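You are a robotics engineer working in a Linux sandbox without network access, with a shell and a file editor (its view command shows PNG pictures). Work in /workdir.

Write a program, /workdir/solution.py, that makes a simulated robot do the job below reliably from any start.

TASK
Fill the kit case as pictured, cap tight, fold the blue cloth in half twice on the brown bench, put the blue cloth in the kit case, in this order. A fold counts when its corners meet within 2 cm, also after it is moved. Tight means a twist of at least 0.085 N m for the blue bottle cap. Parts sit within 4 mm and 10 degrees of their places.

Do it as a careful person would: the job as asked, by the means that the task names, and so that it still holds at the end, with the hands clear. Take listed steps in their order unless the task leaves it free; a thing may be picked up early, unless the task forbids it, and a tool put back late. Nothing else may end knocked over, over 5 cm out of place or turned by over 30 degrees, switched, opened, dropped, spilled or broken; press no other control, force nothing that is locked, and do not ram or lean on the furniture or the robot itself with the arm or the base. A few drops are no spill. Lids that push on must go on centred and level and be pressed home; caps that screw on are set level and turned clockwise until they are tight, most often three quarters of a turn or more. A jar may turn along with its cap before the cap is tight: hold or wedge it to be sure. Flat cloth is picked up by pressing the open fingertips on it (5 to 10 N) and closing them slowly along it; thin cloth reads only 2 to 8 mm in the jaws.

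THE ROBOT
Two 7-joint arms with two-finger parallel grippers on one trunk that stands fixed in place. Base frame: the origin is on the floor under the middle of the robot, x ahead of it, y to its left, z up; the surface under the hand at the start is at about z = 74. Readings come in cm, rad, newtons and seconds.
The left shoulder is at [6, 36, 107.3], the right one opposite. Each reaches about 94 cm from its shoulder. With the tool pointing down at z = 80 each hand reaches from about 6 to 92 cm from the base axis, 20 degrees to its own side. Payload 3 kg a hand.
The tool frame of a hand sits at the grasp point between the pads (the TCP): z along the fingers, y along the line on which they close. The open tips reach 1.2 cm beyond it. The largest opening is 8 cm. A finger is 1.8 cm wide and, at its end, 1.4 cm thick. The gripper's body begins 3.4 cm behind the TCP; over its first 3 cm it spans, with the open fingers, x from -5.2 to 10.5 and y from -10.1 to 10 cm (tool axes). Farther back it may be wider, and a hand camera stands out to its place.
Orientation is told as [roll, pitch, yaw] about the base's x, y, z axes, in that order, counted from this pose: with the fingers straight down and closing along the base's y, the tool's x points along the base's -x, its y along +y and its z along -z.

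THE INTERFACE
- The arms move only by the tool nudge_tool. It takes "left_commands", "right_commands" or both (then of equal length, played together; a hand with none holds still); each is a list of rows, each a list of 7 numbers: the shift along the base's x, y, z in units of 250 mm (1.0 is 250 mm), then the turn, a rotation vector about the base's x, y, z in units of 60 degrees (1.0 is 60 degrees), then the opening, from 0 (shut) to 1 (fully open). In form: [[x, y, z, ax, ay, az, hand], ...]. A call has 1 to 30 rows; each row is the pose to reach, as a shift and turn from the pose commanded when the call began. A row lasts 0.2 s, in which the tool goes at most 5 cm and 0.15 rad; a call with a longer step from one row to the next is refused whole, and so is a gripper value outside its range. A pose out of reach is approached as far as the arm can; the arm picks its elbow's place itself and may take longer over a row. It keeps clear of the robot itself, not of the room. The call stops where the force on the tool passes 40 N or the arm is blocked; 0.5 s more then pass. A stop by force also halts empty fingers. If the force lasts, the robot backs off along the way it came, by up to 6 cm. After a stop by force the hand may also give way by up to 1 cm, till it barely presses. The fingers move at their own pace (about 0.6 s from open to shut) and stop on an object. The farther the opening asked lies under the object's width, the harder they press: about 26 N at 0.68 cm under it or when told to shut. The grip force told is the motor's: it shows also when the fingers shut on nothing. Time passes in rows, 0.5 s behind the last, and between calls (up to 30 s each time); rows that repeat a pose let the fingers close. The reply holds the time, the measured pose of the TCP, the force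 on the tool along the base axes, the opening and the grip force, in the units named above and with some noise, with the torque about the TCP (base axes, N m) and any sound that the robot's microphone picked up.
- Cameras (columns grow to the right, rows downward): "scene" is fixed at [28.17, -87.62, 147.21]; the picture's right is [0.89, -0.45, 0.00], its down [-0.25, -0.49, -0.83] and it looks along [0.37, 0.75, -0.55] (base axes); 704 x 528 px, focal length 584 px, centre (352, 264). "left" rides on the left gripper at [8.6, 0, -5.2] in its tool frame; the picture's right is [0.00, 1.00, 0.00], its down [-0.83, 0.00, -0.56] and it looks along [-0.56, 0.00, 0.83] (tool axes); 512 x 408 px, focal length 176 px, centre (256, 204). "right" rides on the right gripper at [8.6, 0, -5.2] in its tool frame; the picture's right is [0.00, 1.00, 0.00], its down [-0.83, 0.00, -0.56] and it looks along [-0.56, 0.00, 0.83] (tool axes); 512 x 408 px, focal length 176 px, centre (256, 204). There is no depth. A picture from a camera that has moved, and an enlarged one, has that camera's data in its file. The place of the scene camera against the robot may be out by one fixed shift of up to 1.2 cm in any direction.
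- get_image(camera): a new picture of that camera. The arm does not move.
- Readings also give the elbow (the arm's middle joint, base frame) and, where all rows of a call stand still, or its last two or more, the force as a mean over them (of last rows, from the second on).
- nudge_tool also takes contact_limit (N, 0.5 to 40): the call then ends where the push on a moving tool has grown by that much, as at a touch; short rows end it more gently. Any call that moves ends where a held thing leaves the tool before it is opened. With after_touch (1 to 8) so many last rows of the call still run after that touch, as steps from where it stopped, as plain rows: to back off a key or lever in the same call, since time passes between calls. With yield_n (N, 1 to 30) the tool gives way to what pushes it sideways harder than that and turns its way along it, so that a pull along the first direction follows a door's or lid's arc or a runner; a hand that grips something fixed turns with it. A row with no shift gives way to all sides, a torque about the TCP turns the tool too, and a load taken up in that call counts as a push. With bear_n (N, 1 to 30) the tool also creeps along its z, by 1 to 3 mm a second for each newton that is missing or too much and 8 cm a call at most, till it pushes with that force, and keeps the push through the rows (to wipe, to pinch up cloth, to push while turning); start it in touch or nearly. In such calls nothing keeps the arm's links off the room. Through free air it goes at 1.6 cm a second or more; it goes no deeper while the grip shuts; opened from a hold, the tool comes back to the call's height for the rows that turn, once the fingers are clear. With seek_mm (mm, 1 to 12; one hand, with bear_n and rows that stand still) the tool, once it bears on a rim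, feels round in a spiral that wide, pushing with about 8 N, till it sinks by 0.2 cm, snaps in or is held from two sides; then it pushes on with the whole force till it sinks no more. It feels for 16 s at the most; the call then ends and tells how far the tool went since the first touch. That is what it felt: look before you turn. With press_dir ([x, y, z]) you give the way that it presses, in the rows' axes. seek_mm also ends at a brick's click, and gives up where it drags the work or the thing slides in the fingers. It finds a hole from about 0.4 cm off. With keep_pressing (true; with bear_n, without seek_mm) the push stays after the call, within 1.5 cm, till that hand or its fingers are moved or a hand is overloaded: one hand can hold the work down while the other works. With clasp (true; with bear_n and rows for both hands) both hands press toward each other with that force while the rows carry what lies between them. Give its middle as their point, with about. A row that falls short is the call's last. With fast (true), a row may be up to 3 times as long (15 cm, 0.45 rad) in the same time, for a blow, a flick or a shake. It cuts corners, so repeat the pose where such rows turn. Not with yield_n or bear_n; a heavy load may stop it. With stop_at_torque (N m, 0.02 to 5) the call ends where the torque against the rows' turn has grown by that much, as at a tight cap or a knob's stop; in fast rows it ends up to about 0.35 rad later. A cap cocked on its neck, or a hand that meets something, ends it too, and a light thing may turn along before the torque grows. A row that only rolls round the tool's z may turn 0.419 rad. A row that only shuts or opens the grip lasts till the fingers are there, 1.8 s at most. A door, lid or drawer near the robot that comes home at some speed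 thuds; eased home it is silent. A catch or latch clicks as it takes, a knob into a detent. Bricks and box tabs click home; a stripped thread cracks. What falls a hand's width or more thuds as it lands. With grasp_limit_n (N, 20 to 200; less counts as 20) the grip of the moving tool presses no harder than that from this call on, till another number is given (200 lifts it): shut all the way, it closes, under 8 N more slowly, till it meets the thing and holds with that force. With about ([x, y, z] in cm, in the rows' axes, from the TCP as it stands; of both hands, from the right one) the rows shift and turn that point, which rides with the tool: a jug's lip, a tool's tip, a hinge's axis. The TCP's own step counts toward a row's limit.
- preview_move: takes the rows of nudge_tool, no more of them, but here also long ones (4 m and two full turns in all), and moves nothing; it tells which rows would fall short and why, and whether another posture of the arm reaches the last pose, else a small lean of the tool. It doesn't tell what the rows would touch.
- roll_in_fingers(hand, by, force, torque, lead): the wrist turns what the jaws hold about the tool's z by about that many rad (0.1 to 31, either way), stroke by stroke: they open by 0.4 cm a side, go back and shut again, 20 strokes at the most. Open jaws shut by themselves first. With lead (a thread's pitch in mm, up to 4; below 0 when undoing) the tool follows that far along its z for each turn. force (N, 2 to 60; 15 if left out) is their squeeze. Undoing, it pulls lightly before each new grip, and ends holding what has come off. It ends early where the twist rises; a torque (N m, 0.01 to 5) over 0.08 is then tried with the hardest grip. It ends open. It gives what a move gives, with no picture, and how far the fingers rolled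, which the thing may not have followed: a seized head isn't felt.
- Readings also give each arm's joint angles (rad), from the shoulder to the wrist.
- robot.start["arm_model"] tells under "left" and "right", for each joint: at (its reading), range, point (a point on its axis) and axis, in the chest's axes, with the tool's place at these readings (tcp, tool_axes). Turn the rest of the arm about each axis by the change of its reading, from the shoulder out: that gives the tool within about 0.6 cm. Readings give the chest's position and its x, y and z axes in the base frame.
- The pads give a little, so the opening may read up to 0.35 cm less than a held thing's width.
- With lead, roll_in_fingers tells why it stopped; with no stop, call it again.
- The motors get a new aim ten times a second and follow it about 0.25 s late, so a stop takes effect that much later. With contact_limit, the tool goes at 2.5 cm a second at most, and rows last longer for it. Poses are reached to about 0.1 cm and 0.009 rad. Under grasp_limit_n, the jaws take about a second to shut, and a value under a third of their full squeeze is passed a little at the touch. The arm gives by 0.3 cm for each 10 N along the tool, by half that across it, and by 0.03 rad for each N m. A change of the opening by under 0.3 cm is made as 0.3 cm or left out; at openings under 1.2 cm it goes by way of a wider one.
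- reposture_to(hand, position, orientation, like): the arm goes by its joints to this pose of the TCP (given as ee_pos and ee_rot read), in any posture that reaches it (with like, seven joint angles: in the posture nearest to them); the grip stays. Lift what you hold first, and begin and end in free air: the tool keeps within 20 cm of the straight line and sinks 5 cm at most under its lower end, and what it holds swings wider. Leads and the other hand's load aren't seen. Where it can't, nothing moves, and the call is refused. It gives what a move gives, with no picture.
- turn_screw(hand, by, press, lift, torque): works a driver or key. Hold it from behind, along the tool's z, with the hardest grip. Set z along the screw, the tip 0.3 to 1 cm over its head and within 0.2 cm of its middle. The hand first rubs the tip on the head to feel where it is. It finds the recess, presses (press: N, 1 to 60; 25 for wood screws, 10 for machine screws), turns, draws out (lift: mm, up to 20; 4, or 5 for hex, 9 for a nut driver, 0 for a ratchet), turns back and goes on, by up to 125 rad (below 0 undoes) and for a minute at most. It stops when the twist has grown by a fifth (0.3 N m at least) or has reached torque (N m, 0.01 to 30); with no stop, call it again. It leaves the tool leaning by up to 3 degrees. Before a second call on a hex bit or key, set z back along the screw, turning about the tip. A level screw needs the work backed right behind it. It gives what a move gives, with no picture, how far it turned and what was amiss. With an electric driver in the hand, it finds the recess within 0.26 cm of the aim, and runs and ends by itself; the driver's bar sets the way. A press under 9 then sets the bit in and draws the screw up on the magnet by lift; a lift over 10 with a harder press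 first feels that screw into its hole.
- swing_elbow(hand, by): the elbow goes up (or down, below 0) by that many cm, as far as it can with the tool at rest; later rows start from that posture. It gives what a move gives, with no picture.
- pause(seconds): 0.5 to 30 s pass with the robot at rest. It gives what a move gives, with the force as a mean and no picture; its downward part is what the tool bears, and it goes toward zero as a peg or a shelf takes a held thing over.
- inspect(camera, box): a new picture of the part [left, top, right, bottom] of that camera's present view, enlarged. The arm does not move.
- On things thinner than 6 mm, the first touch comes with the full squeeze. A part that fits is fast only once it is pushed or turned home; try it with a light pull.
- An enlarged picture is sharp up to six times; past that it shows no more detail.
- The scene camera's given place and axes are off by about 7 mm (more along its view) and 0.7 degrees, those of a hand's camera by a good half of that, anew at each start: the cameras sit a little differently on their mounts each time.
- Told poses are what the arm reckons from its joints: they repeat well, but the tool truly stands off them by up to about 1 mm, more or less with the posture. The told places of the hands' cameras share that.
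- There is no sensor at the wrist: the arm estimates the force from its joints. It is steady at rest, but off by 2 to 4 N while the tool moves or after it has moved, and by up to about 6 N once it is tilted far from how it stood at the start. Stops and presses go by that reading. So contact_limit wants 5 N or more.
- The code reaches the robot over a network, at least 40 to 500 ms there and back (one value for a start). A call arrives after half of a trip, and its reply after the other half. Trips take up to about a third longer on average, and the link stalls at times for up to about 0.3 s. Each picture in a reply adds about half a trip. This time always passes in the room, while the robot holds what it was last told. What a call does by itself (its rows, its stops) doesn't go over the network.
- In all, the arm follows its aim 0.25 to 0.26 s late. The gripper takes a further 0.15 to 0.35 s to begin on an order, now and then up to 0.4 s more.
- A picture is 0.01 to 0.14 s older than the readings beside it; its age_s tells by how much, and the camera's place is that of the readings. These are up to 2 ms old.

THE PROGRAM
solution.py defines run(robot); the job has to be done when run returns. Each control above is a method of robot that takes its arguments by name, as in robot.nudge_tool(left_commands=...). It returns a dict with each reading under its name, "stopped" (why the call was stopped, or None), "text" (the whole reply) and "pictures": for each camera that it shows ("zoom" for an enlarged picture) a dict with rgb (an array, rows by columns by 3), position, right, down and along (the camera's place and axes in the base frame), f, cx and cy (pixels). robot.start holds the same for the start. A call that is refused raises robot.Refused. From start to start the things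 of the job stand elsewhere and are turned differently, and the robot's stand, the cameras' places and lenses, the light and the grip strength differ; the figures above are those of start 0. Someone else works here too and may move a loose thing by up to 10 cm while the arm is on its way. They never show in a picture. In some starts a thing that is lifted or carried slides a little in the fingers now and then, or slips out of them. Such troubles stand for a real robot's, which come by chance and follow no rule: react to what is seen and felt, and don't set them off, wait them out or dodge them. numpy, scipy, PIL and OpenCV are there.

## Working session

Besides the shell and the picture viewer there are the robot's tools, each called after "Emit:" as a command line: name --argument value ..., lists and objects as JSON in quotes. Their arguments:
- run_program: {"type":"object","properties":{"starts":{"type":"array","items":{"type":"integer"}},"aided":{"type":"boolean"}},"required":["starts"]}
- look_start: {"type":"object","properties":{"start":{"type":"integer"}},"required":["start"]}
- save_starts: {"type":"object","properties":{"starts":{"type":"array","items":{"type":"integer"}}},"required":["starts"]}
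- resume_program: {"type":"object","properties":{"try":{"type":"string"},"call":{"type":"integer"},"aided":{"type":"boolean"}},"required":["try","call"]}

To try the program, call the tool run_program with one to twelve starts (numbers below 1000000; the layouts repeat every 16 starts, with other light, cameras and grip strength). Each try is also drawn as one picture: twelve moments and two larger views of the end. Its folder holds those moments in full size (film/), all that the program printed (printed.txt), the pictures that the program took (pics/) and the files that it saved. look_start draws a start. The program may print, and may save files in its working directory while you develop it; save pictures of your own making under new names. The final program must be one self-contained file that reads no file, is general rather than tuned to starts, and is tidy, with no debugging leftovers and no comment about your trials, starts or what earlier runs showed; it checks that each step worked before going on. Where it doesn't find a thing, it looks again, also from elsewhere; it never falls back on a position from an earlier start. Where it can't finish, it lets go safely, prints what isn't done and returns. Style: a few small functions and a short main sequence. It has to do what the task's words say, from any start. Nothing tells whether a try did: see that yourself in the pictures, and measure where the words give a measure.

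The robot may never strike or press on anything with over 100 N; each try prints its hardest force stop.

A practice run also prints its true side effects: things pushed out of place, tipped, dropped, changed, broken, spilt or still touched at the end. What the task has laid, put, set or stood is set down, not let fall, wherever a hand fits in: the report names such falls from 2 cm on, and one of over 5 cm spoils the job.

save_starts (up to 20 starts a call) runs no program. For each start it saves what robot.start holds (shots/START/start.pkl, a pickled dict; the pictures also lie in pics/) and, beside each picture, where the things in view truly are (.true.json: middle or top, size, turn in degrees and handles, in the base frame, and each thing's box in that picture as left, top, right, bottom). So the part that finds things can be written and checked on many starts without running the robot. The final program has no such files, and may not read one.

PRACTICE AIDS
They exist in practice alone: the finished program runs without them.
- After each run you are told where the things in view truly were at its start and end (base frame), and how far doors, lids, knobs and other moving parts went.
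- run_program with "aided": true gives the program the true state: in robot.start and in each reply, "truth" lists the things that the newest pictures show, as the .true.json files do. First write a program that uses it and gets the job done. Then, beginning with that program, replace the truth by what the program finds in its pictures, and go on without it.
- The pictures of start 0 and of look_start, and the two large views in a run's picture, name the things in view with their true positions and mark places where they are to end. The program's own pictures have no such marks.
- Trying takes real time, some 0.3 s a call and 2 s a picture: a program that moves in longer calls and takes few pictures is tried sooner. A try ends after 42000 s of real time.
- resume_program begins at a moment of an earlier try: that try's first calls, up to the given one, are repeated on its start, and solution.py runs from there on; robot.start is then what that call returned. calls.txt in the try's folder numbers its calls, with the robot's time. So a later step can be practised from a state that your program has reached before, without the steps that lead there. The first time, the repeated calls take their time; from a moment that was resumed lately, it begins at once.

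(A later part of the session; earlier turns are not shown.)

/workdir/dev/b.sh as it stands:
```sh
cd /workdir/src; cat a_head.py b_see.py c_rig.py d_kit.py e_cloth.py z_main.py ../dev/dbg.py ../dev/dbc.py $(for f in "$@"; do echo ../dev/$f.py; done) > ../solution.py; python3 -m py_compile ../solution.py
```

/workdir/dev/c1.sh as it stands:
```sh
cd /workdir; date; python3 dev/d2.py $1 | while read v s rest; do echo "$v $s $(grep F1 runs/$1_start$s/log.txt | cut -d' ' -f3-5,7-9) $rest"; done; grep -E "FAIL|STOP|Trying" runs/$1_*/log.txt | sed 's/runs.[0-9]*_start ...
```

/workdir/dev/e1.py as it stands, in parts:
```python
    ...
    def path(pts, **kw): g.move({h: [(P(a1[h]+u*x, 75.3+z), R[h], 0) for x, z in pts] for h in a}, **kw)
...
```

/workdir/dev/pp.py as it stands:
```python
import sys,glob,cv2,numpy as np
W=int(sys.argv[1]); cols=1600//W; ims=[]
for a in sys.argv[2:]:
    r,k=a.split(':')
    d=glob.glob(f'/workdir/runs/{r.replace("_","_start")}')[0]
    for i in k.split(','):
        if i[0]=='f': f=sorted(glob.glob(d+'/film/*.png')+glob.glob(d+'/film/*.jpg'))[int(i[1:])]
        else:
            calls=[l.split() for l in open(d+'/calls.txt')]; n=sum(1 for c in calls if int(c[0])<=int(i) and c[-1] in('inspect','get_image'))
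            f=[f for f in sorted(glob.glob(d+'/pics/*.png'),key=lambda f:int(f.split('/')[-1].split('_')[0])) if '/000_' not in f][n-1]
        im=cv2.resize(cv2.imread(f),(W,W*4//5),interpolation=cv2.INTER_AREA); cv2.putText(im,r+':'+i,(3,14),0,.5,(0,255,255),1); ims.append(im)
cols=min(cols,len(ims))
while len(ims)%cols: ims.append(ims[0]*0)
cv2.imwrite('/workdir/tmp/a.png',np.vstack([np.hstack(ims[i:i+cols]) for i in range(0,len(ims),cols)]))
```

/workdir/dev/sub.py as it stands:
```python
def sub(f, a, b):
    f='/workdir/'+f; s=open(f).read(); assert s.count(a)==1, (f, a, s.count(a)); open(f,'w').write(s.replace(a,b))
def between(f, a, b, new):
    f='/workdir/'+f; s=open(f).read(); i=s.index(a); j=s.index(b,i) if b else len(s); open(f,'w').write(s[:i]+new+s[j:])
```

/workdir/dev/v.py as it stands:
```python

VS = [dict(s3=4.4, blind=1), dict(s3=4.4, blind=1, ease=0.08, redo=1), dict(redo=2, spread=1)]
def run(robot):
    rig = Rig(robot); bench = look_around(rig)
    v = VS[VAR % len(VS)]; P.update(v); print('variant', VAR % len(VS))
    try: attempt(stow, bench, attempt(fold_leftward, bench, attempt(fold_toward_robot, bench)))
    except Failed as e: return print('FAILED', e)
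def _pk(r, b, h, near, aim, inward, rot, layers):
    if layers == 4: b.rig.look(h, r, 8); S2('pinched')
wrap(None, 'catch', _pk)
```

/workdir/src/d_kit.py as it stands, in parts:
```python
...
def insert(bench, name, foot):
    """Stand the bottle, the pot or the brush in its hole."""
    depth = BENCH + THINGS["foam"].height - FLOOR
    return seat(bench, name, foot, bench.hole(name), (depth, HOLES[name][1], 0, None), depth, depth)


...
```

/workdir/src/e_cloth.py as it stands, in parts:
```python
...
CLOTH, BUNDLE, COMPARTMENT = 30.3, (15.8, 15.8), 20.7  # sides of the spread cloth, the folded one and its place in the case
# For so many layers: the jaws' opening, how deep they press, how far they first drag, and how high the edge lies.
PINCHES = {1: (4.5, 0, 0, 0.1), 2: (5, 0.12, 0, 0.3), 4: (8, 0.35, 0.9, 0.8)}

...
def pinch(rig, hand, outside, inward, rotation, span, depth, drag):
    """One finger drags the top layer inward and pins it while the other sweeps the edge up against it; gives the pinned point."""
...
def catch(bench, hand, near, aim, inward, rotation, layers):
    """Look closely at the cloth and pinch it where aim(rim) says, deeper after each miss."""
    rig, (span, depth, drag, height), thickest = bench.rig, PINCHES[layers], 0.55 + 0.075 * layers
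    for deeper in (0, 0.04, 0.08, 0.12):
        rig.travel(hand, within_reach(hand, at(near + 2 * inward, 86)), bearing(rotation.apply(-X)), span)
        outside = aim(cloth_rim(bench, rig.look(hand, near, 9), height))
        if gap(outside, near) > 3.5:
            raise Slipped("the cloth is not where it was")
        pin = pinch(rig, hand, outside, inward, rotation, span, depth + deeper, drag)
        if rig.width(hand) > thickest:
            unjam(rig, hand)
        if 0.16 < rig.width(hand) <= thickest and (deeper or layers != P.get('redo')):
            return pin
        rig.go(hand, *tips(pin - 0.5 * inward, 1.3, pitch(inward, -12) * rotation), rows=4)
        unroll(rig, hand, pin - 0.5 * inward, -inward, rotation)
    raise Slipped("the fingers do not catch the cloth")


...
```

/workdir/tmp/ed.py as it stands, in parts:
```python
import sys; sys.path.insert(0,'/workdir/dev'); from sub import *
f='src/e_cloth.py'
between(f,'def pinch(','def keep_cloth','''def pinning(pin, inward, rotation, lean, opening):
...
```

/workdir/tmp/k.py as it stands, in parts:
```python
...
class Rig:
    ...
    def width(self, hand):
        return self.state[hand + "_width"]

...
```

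```bash
cd /workdir && for d in runs/15[3-9]_* runs/16[0-2]_*; do grep -m1 ' case ' $d/log.txt | sed "s|^[0-9]* case |${d#runs/}|"; done | sed 's/_start/_/; s/  */ /g; s/0\./\./g' | awk '{print $0}' | sort -k9 -n | awk '$9<-0.5 || $8>0.7'
```

```text
156_29 x -.7 .6 -.4 y -.2 .0 -4.1 z .0 .9 .7 top 3.9 [16.4 15. ] SP 4.2
156_32 x -.1 -.1 -1.1 y .1 -.1 -4.1 z .6 1.0 1.4 top 4.7 [16.3 15.1] SP 4.5
156_42 x -.9 -.4 -.9 y -.1 -.2 -3.8 z -.1 .7 .5 top 3.9 [15.7 15.3] SP 3.9
156_17 x -1.3 1.8 .5 y -.1 .5 -2.4 z 1.4 1.4 .8 top 3.7 [16.6 15.5] SP 3.2
154_12 x -.3 -.4 -1.8 y -.1 -.3 -2.1 z .1 .5 .1 top 3.9 [16.7 15.5] SP 2.8
153_28 x -1.0 -.7 -1.6 y -.1 -.3 -1.8 z .2 .6 .4 top 3.7 [16.2 15.4] SP 2.4
154_20 x -1.0 -1.2 -1.5 y .1 -.5 -1.8 z .1 .0 .8 top 3.6 [16. 15.4] SP 2.5
155_26 x .3 .6 -.4 y -.2 -.2 -1.8 z .1 .5 .3 top 3.8 [16.2 15.1] SP 1.9
159_26 x -.3 .5 -.3 y -.2 -.2 -1.8 z .2 .5 .3 top 3.4 [15.8 15.2] SP 1.8
159_58 x -.3 -.8 -1.8 y -.1 -.3 -1.8 z .0 .3 .3 top 3.9 [16.7 15.9] SP 2.6
155_10 x -.3 -.1 -1.4 y -.2 -.2 -1.7 z .1 .3 .1 top 4.2 [16.1 15.7] SP 2.2
162_309 x -.6 -.7 -1.4 y -.2 -.5 -1.7 z .1 .7 .8 top 3.8 [16.2 15.2] SP 2.3
153_10 x -.9 -.4 -1.0 y -.2 -.1 -1.6 z .2 .5 .5 top 3.8 [15.4 15.1] SP 2.0
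155_29 x .1 .9 .2 y -.2 .0 -1.6 z .1 .7 .6 top 4.4 [16.4 14.7] SP 1.7
156_12 x .0 -.4 -1.7 y .1 -.2 -1.6 z .1 .3 .2 top 3.5 [16.6 15.8] SP 2.4
159_10 x -.5 .2 -.9 y -.4 .0 -1.5 z .1 .5 .5 top 4.3 [15.7 15.5] SP 1.9
159_28 x .2 .8 .2 y -.2 .0 -1.5 z .1 .6 .5 top 3.5 [15.7 15.3] SP 1.6
153_13 x -1.1 .0 -.6 y -.1 .1 -1.4 z .0 .7 .6 top 3.9 [15.7 14.8] SP 1.6
156_26 x -.3 1.0 .1 y -.1 .1 -1.4 z .1 .5 .5 top 4.4 [16.2 15. ] SP 1.7
159_60 x .4 1.2 .2 y -.3 -.1 -1.4 z .1 .4 .4 top 3.6 [16.4 15. ] SP 1.6
153_12 x -1.3 -.7 -1.2 y -.1 -.1 -1.2 z .0 .5 .6 top 3.2 [15.5 15.3] SP 1.8
162_301 x -.5 .6 .8 y -.3 .1 -1.2 z .4 .6 .8 top 3.3 [16.1 14.8] SP 1.6
155_12 x -.4 -.6 -1.5 y .0 -.5 -1.1 z .1 .2 .2 top 4.8 [15.9 15.2] SP 1.9
156_28 x -.8 .8 .4 y -.2 .1 -1.1 z .0 .7 .6 top 4.2 [16.7 13.8] SP 1.8
155_0 x -.3 -.2 -1.2 y -.1 -.3 -1.0 z .0 .3 .3 top 3.5 [15.9 15.8] SP 1.6
159_17 x .3 .4 -.6 y .2 -.1 -1.0 z .0 .3 .3 top 3.4 [16.4 15. ] SP 1.5
153_17 x -.7 .6 .9 y -.1 .2 -.9 z .0 1.0 .8 top 4.1 [16.2 14.6] SP 2.0
153_0 x -1.2 -.8 -1.1 y -.1 -.1 -.8 z .0 .5 .6 top 4.3 [15.5 15.4] SP 1.5
154_17 x -1.4 -.7 -.4 y -.7 -.5 -.8 z -.1 .6 .6 top 4.0 [15.5 14.7] SP 1.6
153_26 x -1.1 -.4 -.7 y .0 .0 -.7 z .0 .7 .9 top 3.8 [15.3 15.1] SP 1.3
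159_42 x -.9 -.1 -.7 y -.3 1.0 -.2 z .0 .6 .5 top 4.0 [15.4 15. ] SP 1.6
153_21 x -.9 .2 -.3 y -.4 1.3 .1 z .2 .8 .8 top 3.9 [15.8 15.5] SP 2.1
162_303 x -.4 .2 -.5 y .0 1.4 .1 z .0 .8 .7 top 4.2 [15.6 15.7] SP 1.7
159_32 x -.4 1.0 .0 y -.2 1.4 .2 z .1 .6 .4 top 5.4 [15.5 15. ] SP 2.2
162_312 x -.2 .5 .1 y .0 1.5 .5 z .1 .7 .7 top 4.5 [16.1 15.2] SP 1.8
162_311 x 2.3 1.8 1.7 y 1.2 2.1 1.1 z .9 1.9 1.6 top 4.5 [16.6 15.1] SP 3.4
156_0 x -.1 .7 .5 y .3 1.9 2.3 z .1 .1 .1 top 3.9 [16.3 15.6] SP 2.4
```

```bash
cd /workdir && python3 - <<'E'
import sys; sys.path.insert(0,'dev')
from sub import *
f='src/e_cloth.py'
sub(f,'''# For so many layers: the jaws' opening, how deep they press, how far they first drag, and how high the edge lies.
PINCHES = {1: (4.5, 0, 0, 0.1), 2: (5, 0.12, 0, 0.3), 4: (8, 0.35, 0.9, 0.8)}''',
'''# For so many layers: the jaws' opening, how deep they press, how far they first drag, the edge's height, the thickest clean pinch.
PINCHES = {1: (4.5, 0, 0, 0.1, 0.3), 2: (5, 0.12, 0, 0.3, 0.7), 4: (8, 0.35, 0.9, 0.8, 0.85)}''')
sub(f,"rig, (span, depth, drag, height), thickest = bench.rig, PINCHES[layers], 0.55 + 0.075 * layers","rig, (span, depth, drag, height, thickest) = bench.rig, PINCHES[layers]")
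sub(f,"if rig.width(hand) > thickest:\n            unjam","if layers > 1 and rig.width(hand) > thickest:\n            unjam")
between('dev/v.py','VS = ','\ndef run',"VS = [dict(more=0.55, slant=0), dict(more=0.55, slant=0)]")
E
sh dev/b.sh u v
```

```text
(no output)
```

Emit:
run_program --starts '[0,1,4,10,12,13,16,17,20,26,28,29]' --aided true

```text
start 0: the program ran to its end; ended at 251 s after 110 calls; force stops 0; side effects: none; picture: runs/163_start0/film.png
truly, at the start (base frame, cm): silver dip bottle middle [71.6, 45.4, 77.6], turned 162.0 degrees; red polish pot middle [42.6, 40.7, 76.1], turned 57.0 degrees; round brush middle [70.7, 36.8, 79.2], turned 89.0 degrees; blue bottle cap middle [42.3, 31.1, 74.8], turned 29.0 degrees; white pot lid middle [52.6, 33.1, 74.5], turned 79.0 degrees; blue cloth middle [51.8, 6.5, 74.0], its own corners [[35.5, 21.6, 74.1], [36.8, -8.7, 74.1], [67.1, -8.0, 74.1], [65.9, 22.2, 74.1]], 100% lying open; brown bench top [64.0, 8.0, 74.0], turned -90.0 degrees; kit case top [46.0, -22.0, 74.4], turned -90.0 degrees; brush block middle [70.7, 36.8, 75.2], turned -91.0 degrees; kit case middle [49.0, -22.0, 75.5], turned -90.0 degrees
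truly, at the end (base frame, cm): silver dip bottle middle [71.6, 45.4, 77.6], turned 162.0 degrees; red polish pot middle [42.6, 40.7, 76.1], turned 57.0 degrees; round brush middle [70.7, 36.8, 79.2], turned 89.0 degrees; blue bottle cap middle [42.3, 31.1, 74.8], turned 29.0 degrees; white pot lid middle [52.6, 33.1, 74.5], turned 79.0 degrees; blue cloth middle [46.2, -23.2, 75.2], its own corners [[38.1, -17.8, 74.6], [38.2, -18.1, 74.9], [37.9, -18.0, 75.0], [38.2, -17.8, 74.5]], 23% lying open; brown bench top [64.0, 8.0, 74.0], turned -90.0 degrees; kit case top [46.0, -22.0, 74.4], turned -90.0 degrees; kit case middle [49.0, -22.0, 75.5], turned -90.0 degrees; care kit leaflet middle [84.4, -3.9, 87.3], turned -85.0 degrees; brush block middle [70.7, 36.8, 75.2], turned -91.0 degrees

start 1: the program ran to its end; ended at 422 s after 175 calls; force stops 0; side effects: none; picture: runs/163_start1/film.png
truly, at the start (base frame, cm): silver dip bottle middle [55.4, 30.1, 77.6], turned 78.0 degrees; red polish pot middle [65.5, 22.0, 76.1], turned 85.0 degrees; round brush middle [71.9, 18.4, 79.2], turned 70.0 degrees; blue bottle cap middle [52.2, 22.5, 74.8], turned 43.0 degrees; white pot lid middle [76.3, 31.2, 74.5], turned -166.0 degrees; blue cloth middle [60.6, -1.2, 74.0], its own corners [[44.3, 13.9, 74.1], [45.5, -16.3, 74.1], [75.9, -15.7, 74.1], [74.7, 14.5, 74.1]], 100% lying open; brown bench top [79.0, -2.0, 74.0], turned -90.0 degrees; kit case top [61.0, -32.0, 74.4], turned -90.0 degrees; kit case middle [64.0, -32.0, 75.5], turned -90.0 degrees; brush block middle [71.9, 18.4, 75.2], turned -110.0 degrees
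truly, at the end (base frame, cm): silver dip bottle middle [55.4, 30.1, 77.6], turned 78.0 degrees; red polish pot middle [65.5, 22.0, 76.1], turned 85.0 degrees; round brush middle [71.9, 18.4, 79.2], turned 70.0 degrees; blue bottle cap middle [52.2, 22.5, 74.8], turned 43.0 degrees; white pot lid middle [76.3, 31.2, 74.5], turned -166.0 degrees; blue cloth middle [59.9, -1.3, 74.2], its own corners [[44.2, 12.9, 74.1], [45.8, -15.9, 74.1], [75.3, -15.4, 74.1], [68.9, 10.5, 74.1]], 94% lying open; brown bench top [79.0, -2.0, 74.0], turned -90.0 degrees; kit case top [61.0, -32.0, 74.4], turned -90.0 degrees; brush block middle [71.9, 18.4, 75.2], turned -110.0 degrees; kit case middle [64.0, -32.0, 75.5], turned -90.0 degrees

start 4: the program ran to its end; ended at 254 s after 118 calls; force stops 0; side effects: none; picture: runs/163_start4/film.png
truly, at the start (base frame, cm): silver dip bottle middle [42.5, 38.1, 77.6], turned -62.0 degrees; red polish pot middle [51.6, 26.2, 76.1], turned -141.0 degrees; round brush middle [58.8, 34.0, 79.2], turned 97.0 degrees; blue bottle cap middle [57.8, 27.0, 74.8], turned -94.0 degrees; white pot lid middle [41.2, 30.8, 74.5], turned 141.0 degrees; blue cloth middle [49.1, 2.2, 74.0], its own corners [[33.4, 17.9, 74.1], [33.5, -12.3, 74.1], [63.8, -12.9, 74.1], [63.8, 17.4, 74.1]], 100% lying open; brown bench top [64.0, 3.0, 74.0], turned -90.0 degrees; kit case top [46.0, -27.0, 74.4], turned -90.0 degrees; brush block middle [58.8, 34.0, 75.2], turned -83.0 degrees; kit case middle [49.0, -27.0, 75.5], turned -90.0 degrees; care kit leaflet middle [85.4, 14.3, 87.3], turned -95.0 degrees
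truly, at the end (base frame, cm): silver dip bottle middle [42.5, 38.1, 77.6], turned -62.0 degrees; red polish pot middle [51.6, 26.2, 76.1], turned -141.0 degrees; round brush middle [58.8, 34.0, 79.2], turned 97.0 degrees; blue bottle cap middle [57.8, 27.0, 74.8], turned -94.0 degrees; white pot lid middle [41.2, 30.8, 74.5], turned 141.0 degrees; blue cloth middle [45.7, -26.3, 75.1], its own corners [[37.8, -19.7, 74.6], [38.6, -19.9, 75.3], [36.1, -24.3, 74.6], [38.3, -19.6, 74.5]], 26% lying open; brown bench top [64.0, 3.0, 74.0], turned -90.0 degrees; kit case top [46.0, -27.0, 74.4], turned -90.0 degrees; kit case middle [49.0, -27.0, 75.5], turned -90.0 degrees; brush block middle [58.8, 34.0, 75.2], turned -83.0 degrees

start 10: the program ran to its end; ended at 306 s after 127 calls; force stops 0; side effects: none; picture: runs/163_start10/film.png
truly, at the start (base frame, cm): silver dip bottle middle [39.0, 36.8, 77.6], turned -144.0 degrees; red polish pot middle [48.9, 32.5, 76.1], turned -74.0 degrees; round brush middle [51.5, 39.3, 79.2], turned 96.0 degrees; blue bottle cap middle [42.9, 53.5, 74.8], turned 52.0 degrees; white pot lid middle [35.7, 28.7, 74.5], turned -115.0 degrees; blue cloth middle [53.0, 6.7, 74.0], its own corners [[36.9, 22.0, 74.1], [37.7, -8.2, 74.1], [68.1, -8.0, 74.1], [67.3, 22.2, 74.1]], 100% lying open; brown bench top [64.0, 8.0, 74.0], turned -90.0 degrees; kit case top [46.0, -22.0, 74.4], turned -90.0 degrees; brush block middle [51.5, 39.3, 75.2], turned -84.0 degrees; kit case middle [49.0, -22.0, 75.5], turned -90.0 degrees
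truly, at the end (base frame, cm): silver dip bottle middle [39.0, 36.8, 77.6], turned -144.0 degrees; red polish pot middle [48.9, 32.5, 76.1], turned -74.0 degrees; round brush middle [51.5, 39.3, 79.2], turned 96.0 degrees; blue bottle cap middle [42.9, 53.5, 74.8], turned 52.0 degrees; white pot lid middle [35.7, 28.7, 74.5], turned -115.0 degrees; blue cloth middle [45.7, -22.2, 74.9], its own corners [[38.3, -15.2, 74.6], [38.8, -15.3, 74.8], [37.6, -15.7, 74.7], [38.4, -15.4, 74.5]], 26% lying open; brown bench top [64.0, 8.0, 74.0], turned -90.0 degrees; kit case top [46.0, -22.0, 74.4], turned -90.0 degrees; kit case middle [49.0, -22.0, 75.5], turned -90.0 degrees; brush block middle [51.5, 39.3, 75.2], turned -84.0 degrees

start 12: the program ran to its end; ended at 299 s after 121 calls; force stops 0; side effects: none; picture: runs/163_start12/film.png
truly, at the start (base frame, cm): silver dip bottle middle [64.6, 27.9, 77.6], turned -18.0 degrees; red polish pot middle [48.7, 21.5, 76.1], turned 161.0 degrees; round brush middle [70.7, 20.5, 79.2], turned 67.0 degrees; blue bottle cap middle [58.5, 32.6, 74.8], turned -101.0 degrees; white pot lid middle [44.9, 28.4, 74.5], turned -148.0 degrees; blue cloth middle [49.7, -7.0, 74.0], its own corners [[31.3, 5.4, 74.1], [37.2, -24.3, 74.1], [67.1, -18.9, 74.1], [61.2, 10.8, 74.1]], 100% lying open; brown bench top [64.0, -7.0, 74.0], turned -90.0 degrees; kit case top [46.0, -37.0, 74.4], turned -90.0 degrees; brush block middle [70.7, 20.5, 75.2], turned -113.0 degrees; care kit leaflet middle [84.4, -12.3, 87.3], turned -87.0 degrees; kit case middle [49.0, -37.0, 75.5], turned -90.0 degrees
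truly, at the end (base frame, cm): silver dip bottle middle [64.6, 27.9, 77.6], turned -18.0 degrees; red polish pot middle [48.7, 21.5, 76.1], turned 161.0 degrees; round brush middle [70.7, 20.5, 79.2], turned 67.0 degrees; blue bottle cap middle [58.5, 32.6, 74.8], turned -101.0 degrees; white pot lid middle [44.9, 28.4, 74.5], turned -148.0 degrees; blue cloth middle [45.8, -38.8, 74.9], its own corners [[38.2, -32.2, 74.6], [38.4, -32.2, 74.8], [37.0, -32.9, 74.7], [38.6, -32.3, 74.5]], 27% lying open; brown bench top [64.0, -7.0, 74.0], turned -90.0 degrees; kit case top [46.0, -37.0, 74.4], turned -90.0 degrees; kit case middle [49.0, -37.0, 75.5], turned -90.0 degrees; care kit leaflet middle [84.4, -12.3, 87.3], turned -87.0 degrees

start 13: the program ran to its end; ended at 259 s after 123 calls; force stops 0; side effects: none; picture: runs/163_start13/film.png
truly, at the start (base frame, cm): silver dip bottle middle [49.0, 33.3, 77.6], turned 43.0 degrees; red polish pot middle [53.9, 23.8, 76.1], turned -135.0 degrees; round brush middle [63.9, 19.2, 79.2], turned 95.0 degrees; blue bottle cap middle [47.2, 21.2, 74.8], turned 39.0 degrees; white pot lid middle [64.6, 34.8, 74.5], turned 169.0 degrees; blue cloth middle [57.0, -3.2, 74.0], its own corners [[39.2, 10.1, 74.1], [43.6, -19.8, 74.1], [73.7, -16.0, 74.1], [69.4, 13.9, 74.1]], 100% lying open; brown bench top [69.0, -2.0, 74.0], turned -90.0 degrees; kit case top [51.0, -32.0, 74.4], turned -90.0 degrees; kit case middle [54.0, -32.0, 75.5], turned -90.0 degrees; brush block middle [63.9, 19.2, 75.2], turned -85.0 degrees
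truly, at the end (base frame, cm): silver dip bottle middle [49.0, 33.3, 77.6], turned 43.0 degrees; red polish pot middle [53.9, 23.8, 76.1], turned -135.0 degrees; round brush middle [63.9, 19.2, 79.2], turned 95.0 degrees; blue bottle cap middle [47.2, 21.2, 74.8], turned 39.0 degrees; white pot lid middle [64.6, 34.8, 74.5], turned 169.0 degrees; blue cloth middle [50.1, -31.4, 74.8], its own corners [[43.8, -22.4, 74.5], [44.4, -23.7, 75.4], [44.2, -24.7, 75.3], [44.7, -22.4, 74.6]], 26% lying open; brown bench top [69.0, -2.0, 74.0], turned -90.0 degrees; kit case top [51.0, -32.0, 74.4], turned -90.0 degrees; kit case middle [54.0, -32.0, 75.5], turned -90.0 degrees

start 16: the program ran to its end; ended at 267 s after 130 calls; force stops 0; side effects: none; picture: runs/163_start16/film.png
truly, at the start (base frame, cm): silver dip bottle middle [71.6, 45.4, 77.6], turned 162.0 degrees; red polish pot middle [42.6, 40.7, 76.1], turned 57.0 degrees; round brush middle [70.7, 36.8, 79.2], turned 89.0 degrees; blue bottle cap middle [42.3, 31.1, 74.8], turned 29.0 degrees; white pot lid middle [52.6, 33.1, 74.5], turned 79.0 degrees; blue cloth middle [51.8, 6.5, 74.0], its own corners [[35.5, 21.6, 74.1], [36.8, -8.7, 74.1], [67.1, -8.0, 74.1], [65.9, 22.2, 74.1]], 100% lying open; brown bench top [64.0, 8.0, 74.0], turned -90.0 degrees; kit case top [46.0, -22.0, 74.4], turned -90.0 degrees; care kit leaflet middle [84.4, -3.9, 87.3], turned -85.0 degrees; kit case middle [49.0, -22.0, 75.5], turned -90.0 degrees; brush block middle [70.7, 36.8, 75.2], turned -91.0 degrees
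truly, at the end (base frame, cm): silver dip bottle middle [71.6, 45.4, 77.6], turned 162.0 degrees; red polish pot middle [42.6, 40.7, 76.1], turned 57.0 degrees; round brush middle [70.7, 36.8, 79.2], turned 89.0 degrees; blue bottle cap middle [42.3, 31.1, 74.8], turned 29.0 degrees; white pot lid middle [52.6, 33.1, 74.5], turned 79.0 degrees; blue cloth middle [45.3, -21.9, 74.9], its own corners [[38.1, -14.7, 74.6], [39.0, -14.5, 74.8], [37.0, -16.2, 74.5], [38.6, -14.5, 74.5]], 26% lying open; brown bench top [64.0, 8.0, 74.0], turned -90.0 degrees; kit case top [46.0, -22.0, 74.4], turned -90.0 degrees; kit case middle [49.0, -22.0, 75.5], turned -90.0 degrees; care kit leaflet middle [84.4, -3.9, 87.3], turned -85.0 degrees; brush block middle [70.7, 36.8, 75.2], turned -91.0 degrees

start 17: the program ran to its end; ended at 312 s after 162 calls; force stops 0; side effects: none; picture: runs/163_start17/film.png
truly, at the start (base frame, cm): silver dip bottle middle [55.4, 30.1, 77.6], turned 78.0 degrees; red polish pot middle [65.5, 22.0, 76.1], turned 85.0 degrees; round brush middle [71.9, 18.4, 79.2], turned 70.0 degrees; blue bottle cap middle [52.2, 22.5, 74.8], turned 43.0 degrees; white pot lid middle [76.3, 31.2, 74.5], turned -166.0 degrees; blue cloth middle [60.6, -1.2, 74.0], its own corners [[44.3, 13.9, 74.1], [45.5, -16.3, 74.1], [75.9, -15.7, 74.1], [74.7, 14.5, 74.1]], 100% lying open; brown bench top [79.0, -2.0, 74.0], turned -90.0 degrees; kit case top [61.0, -32.0, 74.4], turned -90.0 degrees; kit case middle [64.0, -32.0, 75.5], turned -90.0 degrees; brush block middle [71.9, 18.4, 75.2], turned -110.0 degrees; care kit leaflet middle [99.2, -2.7, 87.3], turned -89.0 degrees
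truly, at the end (base frame, cm): silver dip bottle middle [55.4, 30.1, 77.6], turned 78.0 degrees; red polish pot middle [65.5, 22.0, 76.1], turned 85.0 degrees; round brush middle [71.9, 18.4, 79.2], turned 70.0 degrees; blue bottle cap middle [52.2, 22.5, 74.8], turned 43.0 degrees; white pot lid middle [76.3, 31.2, 74.5], turned -166.0 degrees; blue cloth middle [60.9, -32.4, 75.0], its own corners [[54.3, -25.4, 74.9], [54.3, -25.4, 75.0], [52.6, -26.1, 74.9], [53.9, -25.5, 74.5]], 26% lying open; brown bench top [79.0, -2.0, 74.0], turned -90.0 degrees; kit case top [61.0, -32.0, 74.4], turned -90.0 degrees; kit case middle [64.0, -32.0, 75.5], turned -90.0 degrees

start 20: the program ran to its end; ended at 360 s after 166 calls; force stops 0; side effects: none; picture: runs/163_start20/film.png
truly, at the start (base frame, cm): silver dip bottle middle [42.5, 38.1, 77.6], turned -62.0 degrees; red polish pot middle [51.6, 26.2, 76.1], turned -141.0 degrees; round brush middle [58.8, 34.0, 79.2], turned 97.0 degrees; blue bottle cap middle [57.8, 26.9, 74.8], turned -94.0 degrees; white pot lid middle [41.2, 30.7, 74.5], turned 141.0 degrees; blue cloth middle [49.1, 2.2, 74.0], its own corners [[33.4, 17.9, 74.1], [33.5, -12.4, 74.1], [63.8, -12.9, 74.1], [63.8, 17.4, 74.1]], 100% lying open; brown bench top [64.0, 3.0, 74.0], turned -90.0 degrees; kit case top [46.0, -27.0, 74.4], turned -90.0 degrees; brush block middle [58.8, 34.0, 75.2], turned -83.0 degrees; kit case middle [49.0, -27.0, 75.5], turned -90.0 degrees
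truly, at the end (base frame, cm): silver dip bottle middle [42.5, 38.1, 77.6], turned -62.0 degrees; red polish pot middle [51.6, 26.2, 76.1], turned -141.0 degrees; round brush middle [58.8, 34.0, 79.2], turned 97.0 degrees; blue bottle cap middle [57.8, 26.9, 74.8], turned -94.0 degrees; white pot lid middle [41.2, 30.7, 74.5], turned 141.0 degrees; blue cloth middle [45.1, 3.7, 74.2], its own corners [[30.9, 18.1, 74.1], [31.1, -11.1, 74.1], [61.0, -10.1, 74.1], [53.5, 17.7, 74.1]], 95% lying open; brown bench top [64.0, 3.0, 74.0], turned -90.0 degrees; kit case top [46.0, -27.0, 74.4], turned -90.0 degrees; kit case middle [49.0, -27.0, 75.5], turned -90.0 degrees; brush block middle [58.8, 34.0, 75.2], turned -83.0 degrees

start 26: the program ran to its end; ended at 335 s after 137 calls; force stops 0; side effects: none; picture: runs/163_start26/film.png
truly, at the start (base frame, cm): silver dip bottle middle [39.0, 36.7, 77.6], turned -144.0 degrees; red polish pot middle [48.9, 32.5, 76.1], turned -74.0 degrees; round brush middle [51.5, 39.3, 79.2], turned 96.0 degrees; blue bottle cap middle [42.9, 53.5, 74.8], turned 52.0 degrees; white pot lid middle [35.7, 28.6, 74.5], turned -115.0 degrees; blue cloth middle [53.0, 6.7, 74.0], its own corners [[36.9, 22.0, 74.1], [37.7, -8.2, 74.1], [68.1, -8.0, 74.1], [67.3, 22.2, 74.1]], 100% lying open; brown bench top [64.0, 8.0, 74.0], turned -90.0 degrees; kit case top [46.0, -22.0, 74.4], turned -90.0 degrees; care kit leaflet middle [82.1, 19.5, 87.3], turned -103.0 degrees; kit case middle [49.0, -22.0, 75.5], turned -90.0 degrees; brush block middle [51.5, 39.3, 75.2], turned -84.0 degrees
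truly, at the end (base frame, cm): silver dip bottle middle [39.0, 36.7, 77.6], turned -144.0 degrees; red polish pot middle [48.9, 32.5, 76.1], turned -74.0 degrees; round brush middle [51.5, 39.3, 79.2], turned 96.0 degrees; blue bottle cap middle [42.9, 53.5, 74.8], turned 52.0 degrees; white pot lid middle [35.7, 28.6, 74.5], turned -115.0 degrees; blue cloth middle [45.6, -22.7, 74.9], its own corners [[38.9, -14.9, 74.6], [39.9, -15.0, 75.3], [38.0, -16.4, 75.4], [39.6, -14.6, 74.5]], 26% lying open; brown bench top [64.0, 8.0, 74.0], turned -90.0 degrees; kit case top [46.0, -22.0, 74.4], turned -90.0 degrees; kit case middle [49.0, -22.0, 75.5], turned -90.0 degrees; brush block middle [51.5, 39.3, 75.2], turned -84.0 degrees

start 28: the program ran to its end; ended at 284 s after 129 calls; force stops 0; side effects: none; picture: runs/163_start28/film.png
truly, at the start (base frame, cm): silver dip bottle middle [64.6, 27.8, 77.6], turned -18.0 degrees; red polish pot middle [48.7, 21.5, 76.1], turned 161.0 degrees; round brush middle [70.7, 20.5, 79.2], turned 67.0 degrees; blue bottle cap middle [58.5, 32.6, 74.8], turned -101.0 degrees; white pot lid middle [44.9, 28.4, 74.5], turned -148.0 degrees; blue cloth middle [49.7, -7.0, 74.0], its own corners [[31.3, 5.4, 74.1], [37.2, -24.3, 74.1], [67.1, -18.9, 74.1], [61.2, 10.8, 74.1]], 100% lying open; brown bench top [64.0, -7.0, 74.0], turned -90.0 degrees; kit case top [46.0, -37.0, 74.4], turned -90.0 degrees; care kit leaflet middle [84.4, -12.4, 87.3], turned -87.0 degrees; kit case middle [49.0, -37.0, 75.5], turned -90.0 degrees; brush block middle [70.7, 20.5, 75.2], turned -113.0 degrees
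truly, at the end (base frame, cm): silver dip bottle middle [64.6, 27.8, 77.6], turned -18.0 degrees; red polish pot middle [48.7, 21.5, 76.1], turned 161.0 degrees; round brush middle [70.7, 20.5, 79.2], turned 67.0 degrees; blue bottle cap middle [58.5, 32.6, 74.8], turned -101.0 degrees; white pot lid middle [44.9, 28.4, 74.5], turned -148.0 degrees; blue cloth middle [45.6, -37.8, 74.9], its own corners [[37.8, -31.2, 74.6], [38.2, -31.3, 75.2], [37.9, -31.6, 75.3], [38.6, -31.0, 74.5]], 26% lying open; brown bench top [64.0, -7.0, 74.0], turned -90.0 degrees; kit case top [46.0, -37.0, 74.4], turned -90.0 degrees; kit case middle [49.0, -37.0, 75.5], turned -90.0 degrees; care kit leaflet middle [84.4, -12.4, 87.3], turned -87.0 degrees

start 29: the program ran to its end; ended at 231 s after 110 calls; force stops 0; side effects: none; picture: runs/163_start29/film.png
truly, at the start (base frame, cm): silver dip bottle middle [49.0, 33.4, 77.6], turned 43.0 degrees; red polish pot middle [53.9, 23.8, 76.1], turned -135.0 degrees; round brush middle [63.9, 19.2, 79.2], turned 95.0 degrees; blue bottle cap middle [47.2, 21.2, 74.8], turned 39.0 degrees; white pot lid middle [64.5, 34.8, 74.5], turned 169.0 degrees; blue cloth middle [57.0, -3.2, 74.0], its own corners [[39.2, 10.2, 74.1], [43.6, -19.8, 74.1], [73.7, -16.0, 74.1], [69.4, 13.9, 74.1]], 100% lying open; brown bench top [69.0, -2.0, 74.0], turned -90.0 degrees; kit case top [51.0, -32.0, 74.4], turned -90.0 degrees; kit case middle [54.0, -32.0, 75.5], turned -90.0 degrees; brush block middle [63.9, 19.2, 75.2], turned -85.0 degrees; care kit leaflet middle [88.5, 1.6, 87.3], turned -79.0 degrees
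truly, at the end (base frame, cm): silver dip bottle middle [49.0, 33.4, 77.6], turned 43.0 degrees; red polish pot middle [53.9, 23.8, 76.1], turned -135.0 degrees; round brush middle [63.9, 19.2, 79.2], turned 95.0 degrees; blue bottle cap middle [47.2, 21.2, 74.8], turned 39.0 degrees; white pot lid middle [64.5, 34.8, 74.5], turned 169.0 degrees; blue cloth middle [50.7, -31.6, 74.9], its own corners [[43.5, -24.9, 74.7], [43.7, -24.6, 74.8], [42.7, -24.8, 74.8], [44.0, -24.8, 74.5]], 26% lying open; brown bench top [69.0, -2.0, 74.0], turned -90.0 degrees; kit case top [51.0, -32.0, 74.4], turned -90.0 degrees; kit case middle [54.0, -32.0, 75.5], turned -90.0 degrees
```

```bash
cd /workdir && sh dev/c1.sh 163
```

```text
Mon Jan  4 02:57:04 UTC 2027
0 0 L 9 -3 R 6 3 B -2 1 -2|1 -1 -8 =1.1 dP -1 -2 1|1 1 11 C -1 0 -3|0 -3 -2 =0.6 wt1.4/0.11=0.48 t0.5/0.27=0.55 s0.0
0 1  -- ['t1.0/0.13=0.23', 't1.2/0.10=0.15', 't0.9/0.13=0.23', 't0.8/0.13=0.23', 't1.0/0.11=0.27', 't0.8/0.12=0.19', 't1.1/0.12=0.27', 't0.8/0.08=0.19', 't1.1/0.12=0.23']
0 10 L 10 -1 R 9 4 B -1 4 -1|1 -1 -10 =1.4 dP -1 -1 -7|1 1 -3 C 0 5 -9|0 -2 -19 =2.2 wt1.2/0.12=0.34 t0.6/0.24=0.43 s1.6 0.7 0.3 > -1 4 -9|2 1 -6 =1.5 > -1 4 -8|2 1 -3 =1.3
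0 12 L 9 -4 R 6 4 B -3 1 -2|-1 1 -7 =1.1 dP 0 0 -10|1 2 -6 C -3 -2 -17|0 -3 -22 =2.8 wt1.1/0.10=0.34 t0.4/0.30=0.34 s1.6 0.8 0.5 > -3 -2 -16|0 0 -10 =1.9 > -4 -2 -16|1 1 -6 =1.7
0 13 L 8 1 R -3 8 B -2 -2 5|5 -4 -10 =1.8 dP 0 4 -2|1 -2 -3 C -8 -2 -4|-1 -19 -33 =3.4 wt1.6/0.16=0.46 t1.1/0.22=0.53 s2.8 2.1 2.2 > -9 -2 -2|0 -16 -23 =2.6 > -8 -1 -3|0 -14 -23 =2.5 > -9 -3 -5|0 -13 -23 =2.5
0 4 L 11 -4 R 8 3 B -1 4 -1|1 -3 -10 =1.4 dP -1 -1 -12|0 2 -18 C -5 3 -22|-1 -3 -47 =5.2 wt1.3/0.12=0.44 t0.8/0.25=0.41 s0.0
1 16 L 6 -5 R 9 1 B -5 3 -3|-2 -1 -10 =1.3 dP 0 -1 -8|0 1 -5 C -4 4 -7|-2 0 -17 =2.0 wt1.4/0.14=0.51 t0.8/0.14=0.42 s1.4 1.2 1.4 > -6 3 -14|-2 0 -16 =2.3 > -5 4 -15|-2 0 -17 =2.6 > -5 4 -16|-2 0 -17 =2.6
1 17 L 8 -5 R 1 13 B 8 0 -5|0 3 -8 =1.7 dP -1 0 -1|0 1 0 C 4 4 -5|1 0 -13 =1.7 wt1.4/0.09=1.02 u1.02 t1.4/0.09=0.3 t1.1/0.28=0.35 s1.3 1.5 1.1 > 4 4 -12|1 0 -15 =2.3 > 4 4 -15|1 1 -11 =2.3 > 4 4 -13|1 1 -6 =1.8
1 20  -- ['t0.7/0.11=0.23', 't0.7/0.07=0.0', 't0.6/0.09=0.26', 't1.0/0.11=0.21', 't0.7/0.12=0.23', 't0.8/0.15=0.23', 't0.8/0.10=0.23', 't0.8/0.13=0.21', 't1.0/0.07=0.23']
1 26 L 11 -2 R 11 4 B -1 4 -1|1 -4 -12 =1.5 dP -1 0 0|1 2 2 C -6 3 -3|-4 -3 -16 =1.8 wt1.5/0.16=0.43 t0.7/0.26=0.4 s1.5 1.3 1.4 > -7 3 -11|-4 -3 -15 =2.1 > -7 3 -13|-4 -3 -17 =2.3 > -7 3 -16|-3 -4 -18 =2.6
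1 28 L 8 -3 R 7 4 B -4 3 0|-1 -3 -10 =1.4 dP -1 -2 -2|2 2 1 C -8 -4 -8|-3 -5 -16 =2.0 wt1.5/0.15=0.46 t0.3/0.25=0.4 s1.3 1.0 0.8 > -8 -4 -10|-2 -4 -13 =1.9 > -8 -4 -9|-2 -4 -11 =1.7 > -8 -4 -7|-2 -3 -6 =1.2
1 29 L 6 -3 R 5 5 B -5 -1 -4|-2 -3 -8 =1.3 dP 0 -1 -12|1 2 -10 C -5 -2 -17|-2 -2 -19 =2.6 wt1.3/0.15=0.33 t0.5/0.27=0.33 s1.3 0.1 > -5 -3 -13|-1 2 0 =1.3
1 Trying again: the cloth does not lie flat.
1 Trying again: the cloth does not lie flat.
1 Trying again: the cloth does not lie flat.
1 Trying again: the cloth does not lie flat.
1 FAILED the cloth keeps slipping away
20 Trying again: the cloth does not lie flat.
20 Trying again: the cloth does not lie flat.
20 Trying again: the cloth does not lie flat.
20 Trying again: the cloth does not lie flat.
20 FAILED the cloth keeps slipping away
runs/163_start1/log.txt:4
runs/163_start20/log.txt:4
```

```bash
cd /workdir && grep -h -E "LAY" runs/163_start1/log.txt runs/163_start20/log.txt; for s in 1 20; do grep inspect runs/163_start$s/calls.txt | awk '{printf "%s(%d) ", $1,$2}' | cut -d' ' -f13-; echo; done; grep -h "F1 L" runs/163_*/log.txt | cut -d' ' -f11-
```

```text
156 LAY 45 22 9 22
241 LAY 52 20 13 21
321 LAY 50 13 11 20
404 LAY 43 12 12 20
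122 LAY 63 18 16 22
194 LAY 49 14 9 18
267 LAY 51 17 11 21
343 LAY 34 13 4 15
29(58) 31(62) 33(65) 35(68) 37(71) 39(75) 43(87) 45(89) 47(93) 54(110) 65(132) 74(156) 75(157) 86(194) 88(196) 90(200) 97(217) 106(241) 107(241) 117(274) 119(276) 121(280) 128(297) 137(321) 138(322) 149(357) 151(359) 153(363) 160(380) 169(404) 170(404) 

28(45) 30(48) 32(51) 35(59) 37(61) 39(65) 46(80) 56(99) 66(122) 67(122) 76(152) 78(153) 80(157) 87(172) 96(194) 97(194) 107(224) 109(226) 111(230) 118(245) 127(267) 128(267) 138(298) 140(300) 142(304) 149(319) 160(343) 161(343) 

size 15.8 drag 0 -1 half 12.3 laid 5 0 1 | -1 -2 1 seen -3 0 | 2 0 held -4 24 -12 | -2 -23 -12
size 15.8 drag -2 0 half 12.3 laid 1 0 1 | -3 -3 1 seen -3 -1 | 0 1 held -4 25 -13 | -3 -23 -12
size 15.8 drag 1 0 half 12.3 laid 6 2 1 | -1 0 1 seen -2 1 | -1 0 held -7 24 -12 | -3 -22 -11
size 15.4 drag 0 -2 half 12.4 laid 18 4 1 | 9 1 1 seen -4 -1 | -1 1 held -3 23 -11 | -2 -21 -12
size 15.8 drag 1 0 half 12.3 laid 5 0 1 | -1 -2 1 seen -1 0 | -2 0 held -7 25 -12 | -4 -23 -11
size 15.9 drag 1 -2 half 12.3 laid 15 9 1 | 6 6 1 seen -4 -1 | -1 -1 held 0 15 4 | -2 -23 -11
size 15.8 drag 0 -1 half 12.3 laid 5 -1 1 | 1 -4 1 seen -1 0 | -1 1 held -3 26 -13 | -2 -23 -12
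size 15.8 drag 1 -1 half 12.3 laid 2 -1 1 | -2 -4 1 seen -2 0 | -1 1 held -3 24 -13 | -2 -22 -11
size 15.8 drag 0 -2 half 12.4 laid 5 0 1 | 0 -2 1 seen -4 0 | 0 0 held -8 24 -11 | -3 -22 -12
size 15.7 drag 0 0 half 12.3 laid 3 0 1 | -1 -3 1 seen -3 -1 | 0 1 held -3 24 -12 | -6 -24 -11
```

```bash
cd /workdir && python3 dev/pp.py 400 163_1:74,75,88,106,f3,f4 163_20:66,67,78,96,f3,f4
```

```text
(no output)
```

View /workdir/tmp/a.png

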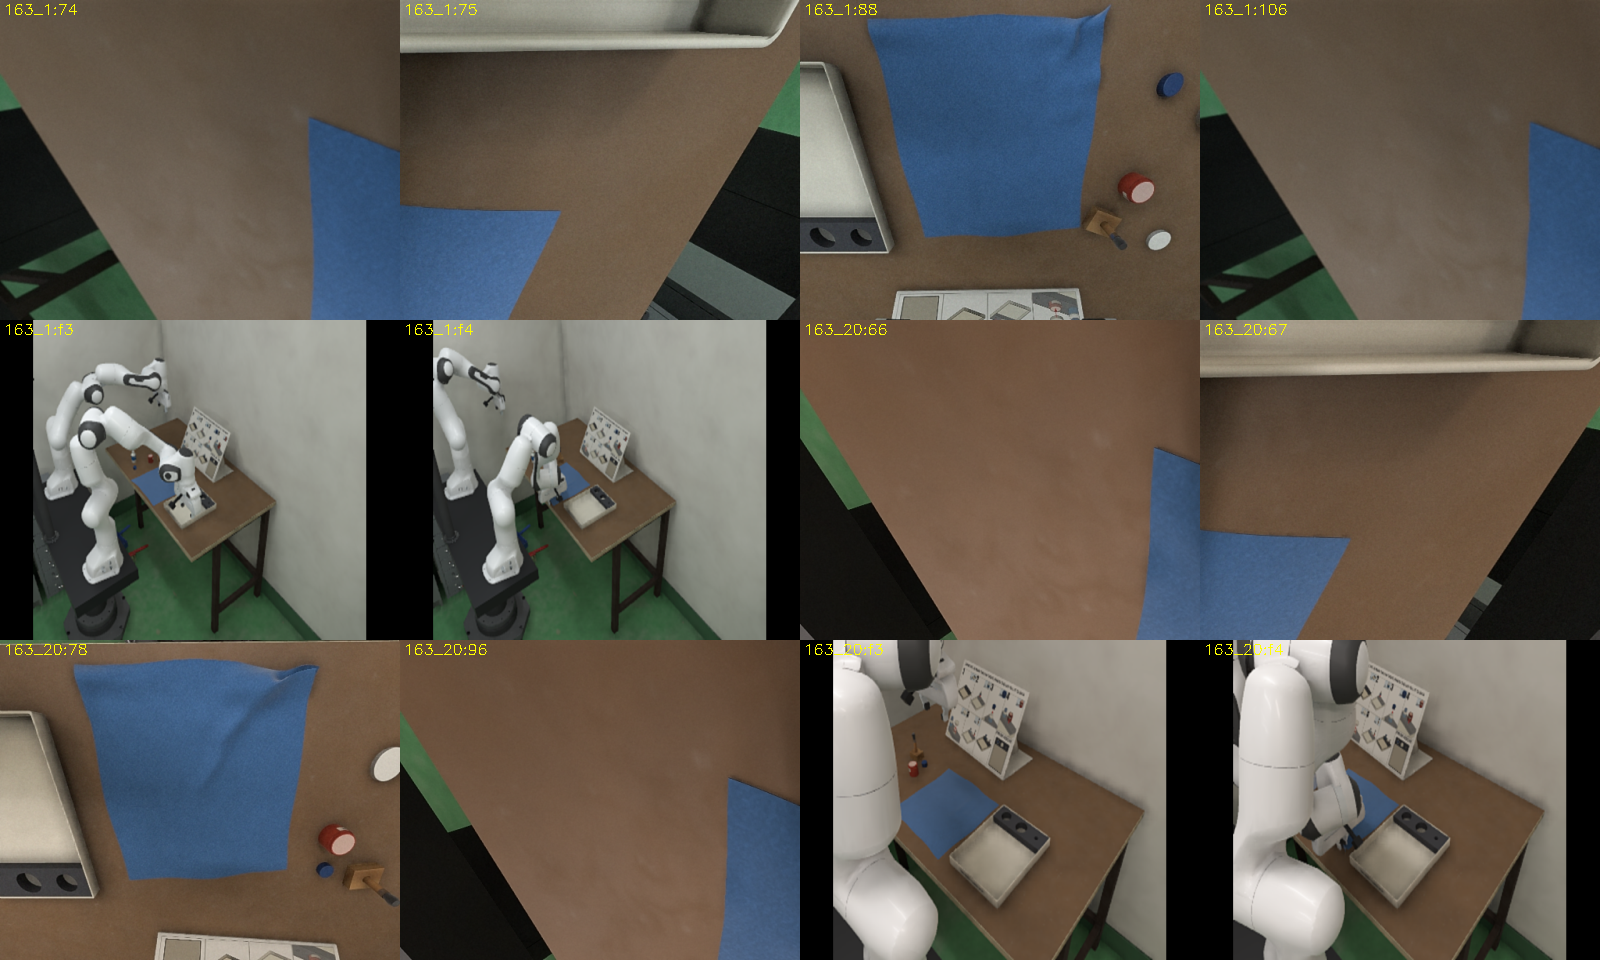

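```bash
cd /workdir && grep -h -E "shut" runs/163_start1/log.txt runs/163_start20/log.txt runs/163_start17/log.txt | tr '\n' ';'; grep inspect runs/163_start17/calls.txt | awk '{printf "%s(%d) ", $1,$2}' | cut -d' ' -f13-; python3 dev/pp.py 400 163_1:54,65,97,128 163_20:46,56,87,118
```

```text
106   shut #52 right t1.0/0.13=0.23;124   shut #60 left t1.2/0.10=0.15;144   shut #70 left t0.9/0.13=0.23;212   shut #95 right t0.8/0.13=0.23;229   shut #102 left t1.0/0.11=0.27;292   shut #126 right t0.8/0.12=0.19;310   shut #133 left t1.1/0.12=0.27;375   shut #158 right t0.8/0.08=0.19;392   shut #165 left t1.1/0.12=0.23;76   shut #44 right t0.7/0.11=0.23;91   shut #51 left t0.7/0.07=0.0;111   shut #62 left t0.6/0.09=0.26;168   shut #85 right t1.0/0.11=0.21;183   shut #92 left t0.7/0.12=0.23;241   shut #116 right t0.8/0.15=0.23;256   shut #123 left t0.8/0.10=0.23;315   shut #147 right t0.8/0.13=0.21;332   shut #156 left t1.0/0.07=0.23;92   shut #53 right t0.7/0.19=0.0;112   shut #63 right t0.9/0.20=0.2;127   shut #70 left t1.0/0.10=0.23;181   shut #95 left t1.4/0.09=1.02;184   shut #98 UNJAM u1.02;203   shut #108 left t1.4/0.09=0.3;258   shut #133 right t1.1/0.28=0.35;28(46) 30(50) 32(54) 34(56) 36(58) 38(61) 40(65) 44(75) 46(77) 48(81) 58(100) 65(116) 74(138) 75(138) 82(154) 86(164) 88(167) 90(169) 103(192) 116(225) 121(235) 124(240) 126(242) 134(258) 141(274) 148(287) 155(299) 162(311) 
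```

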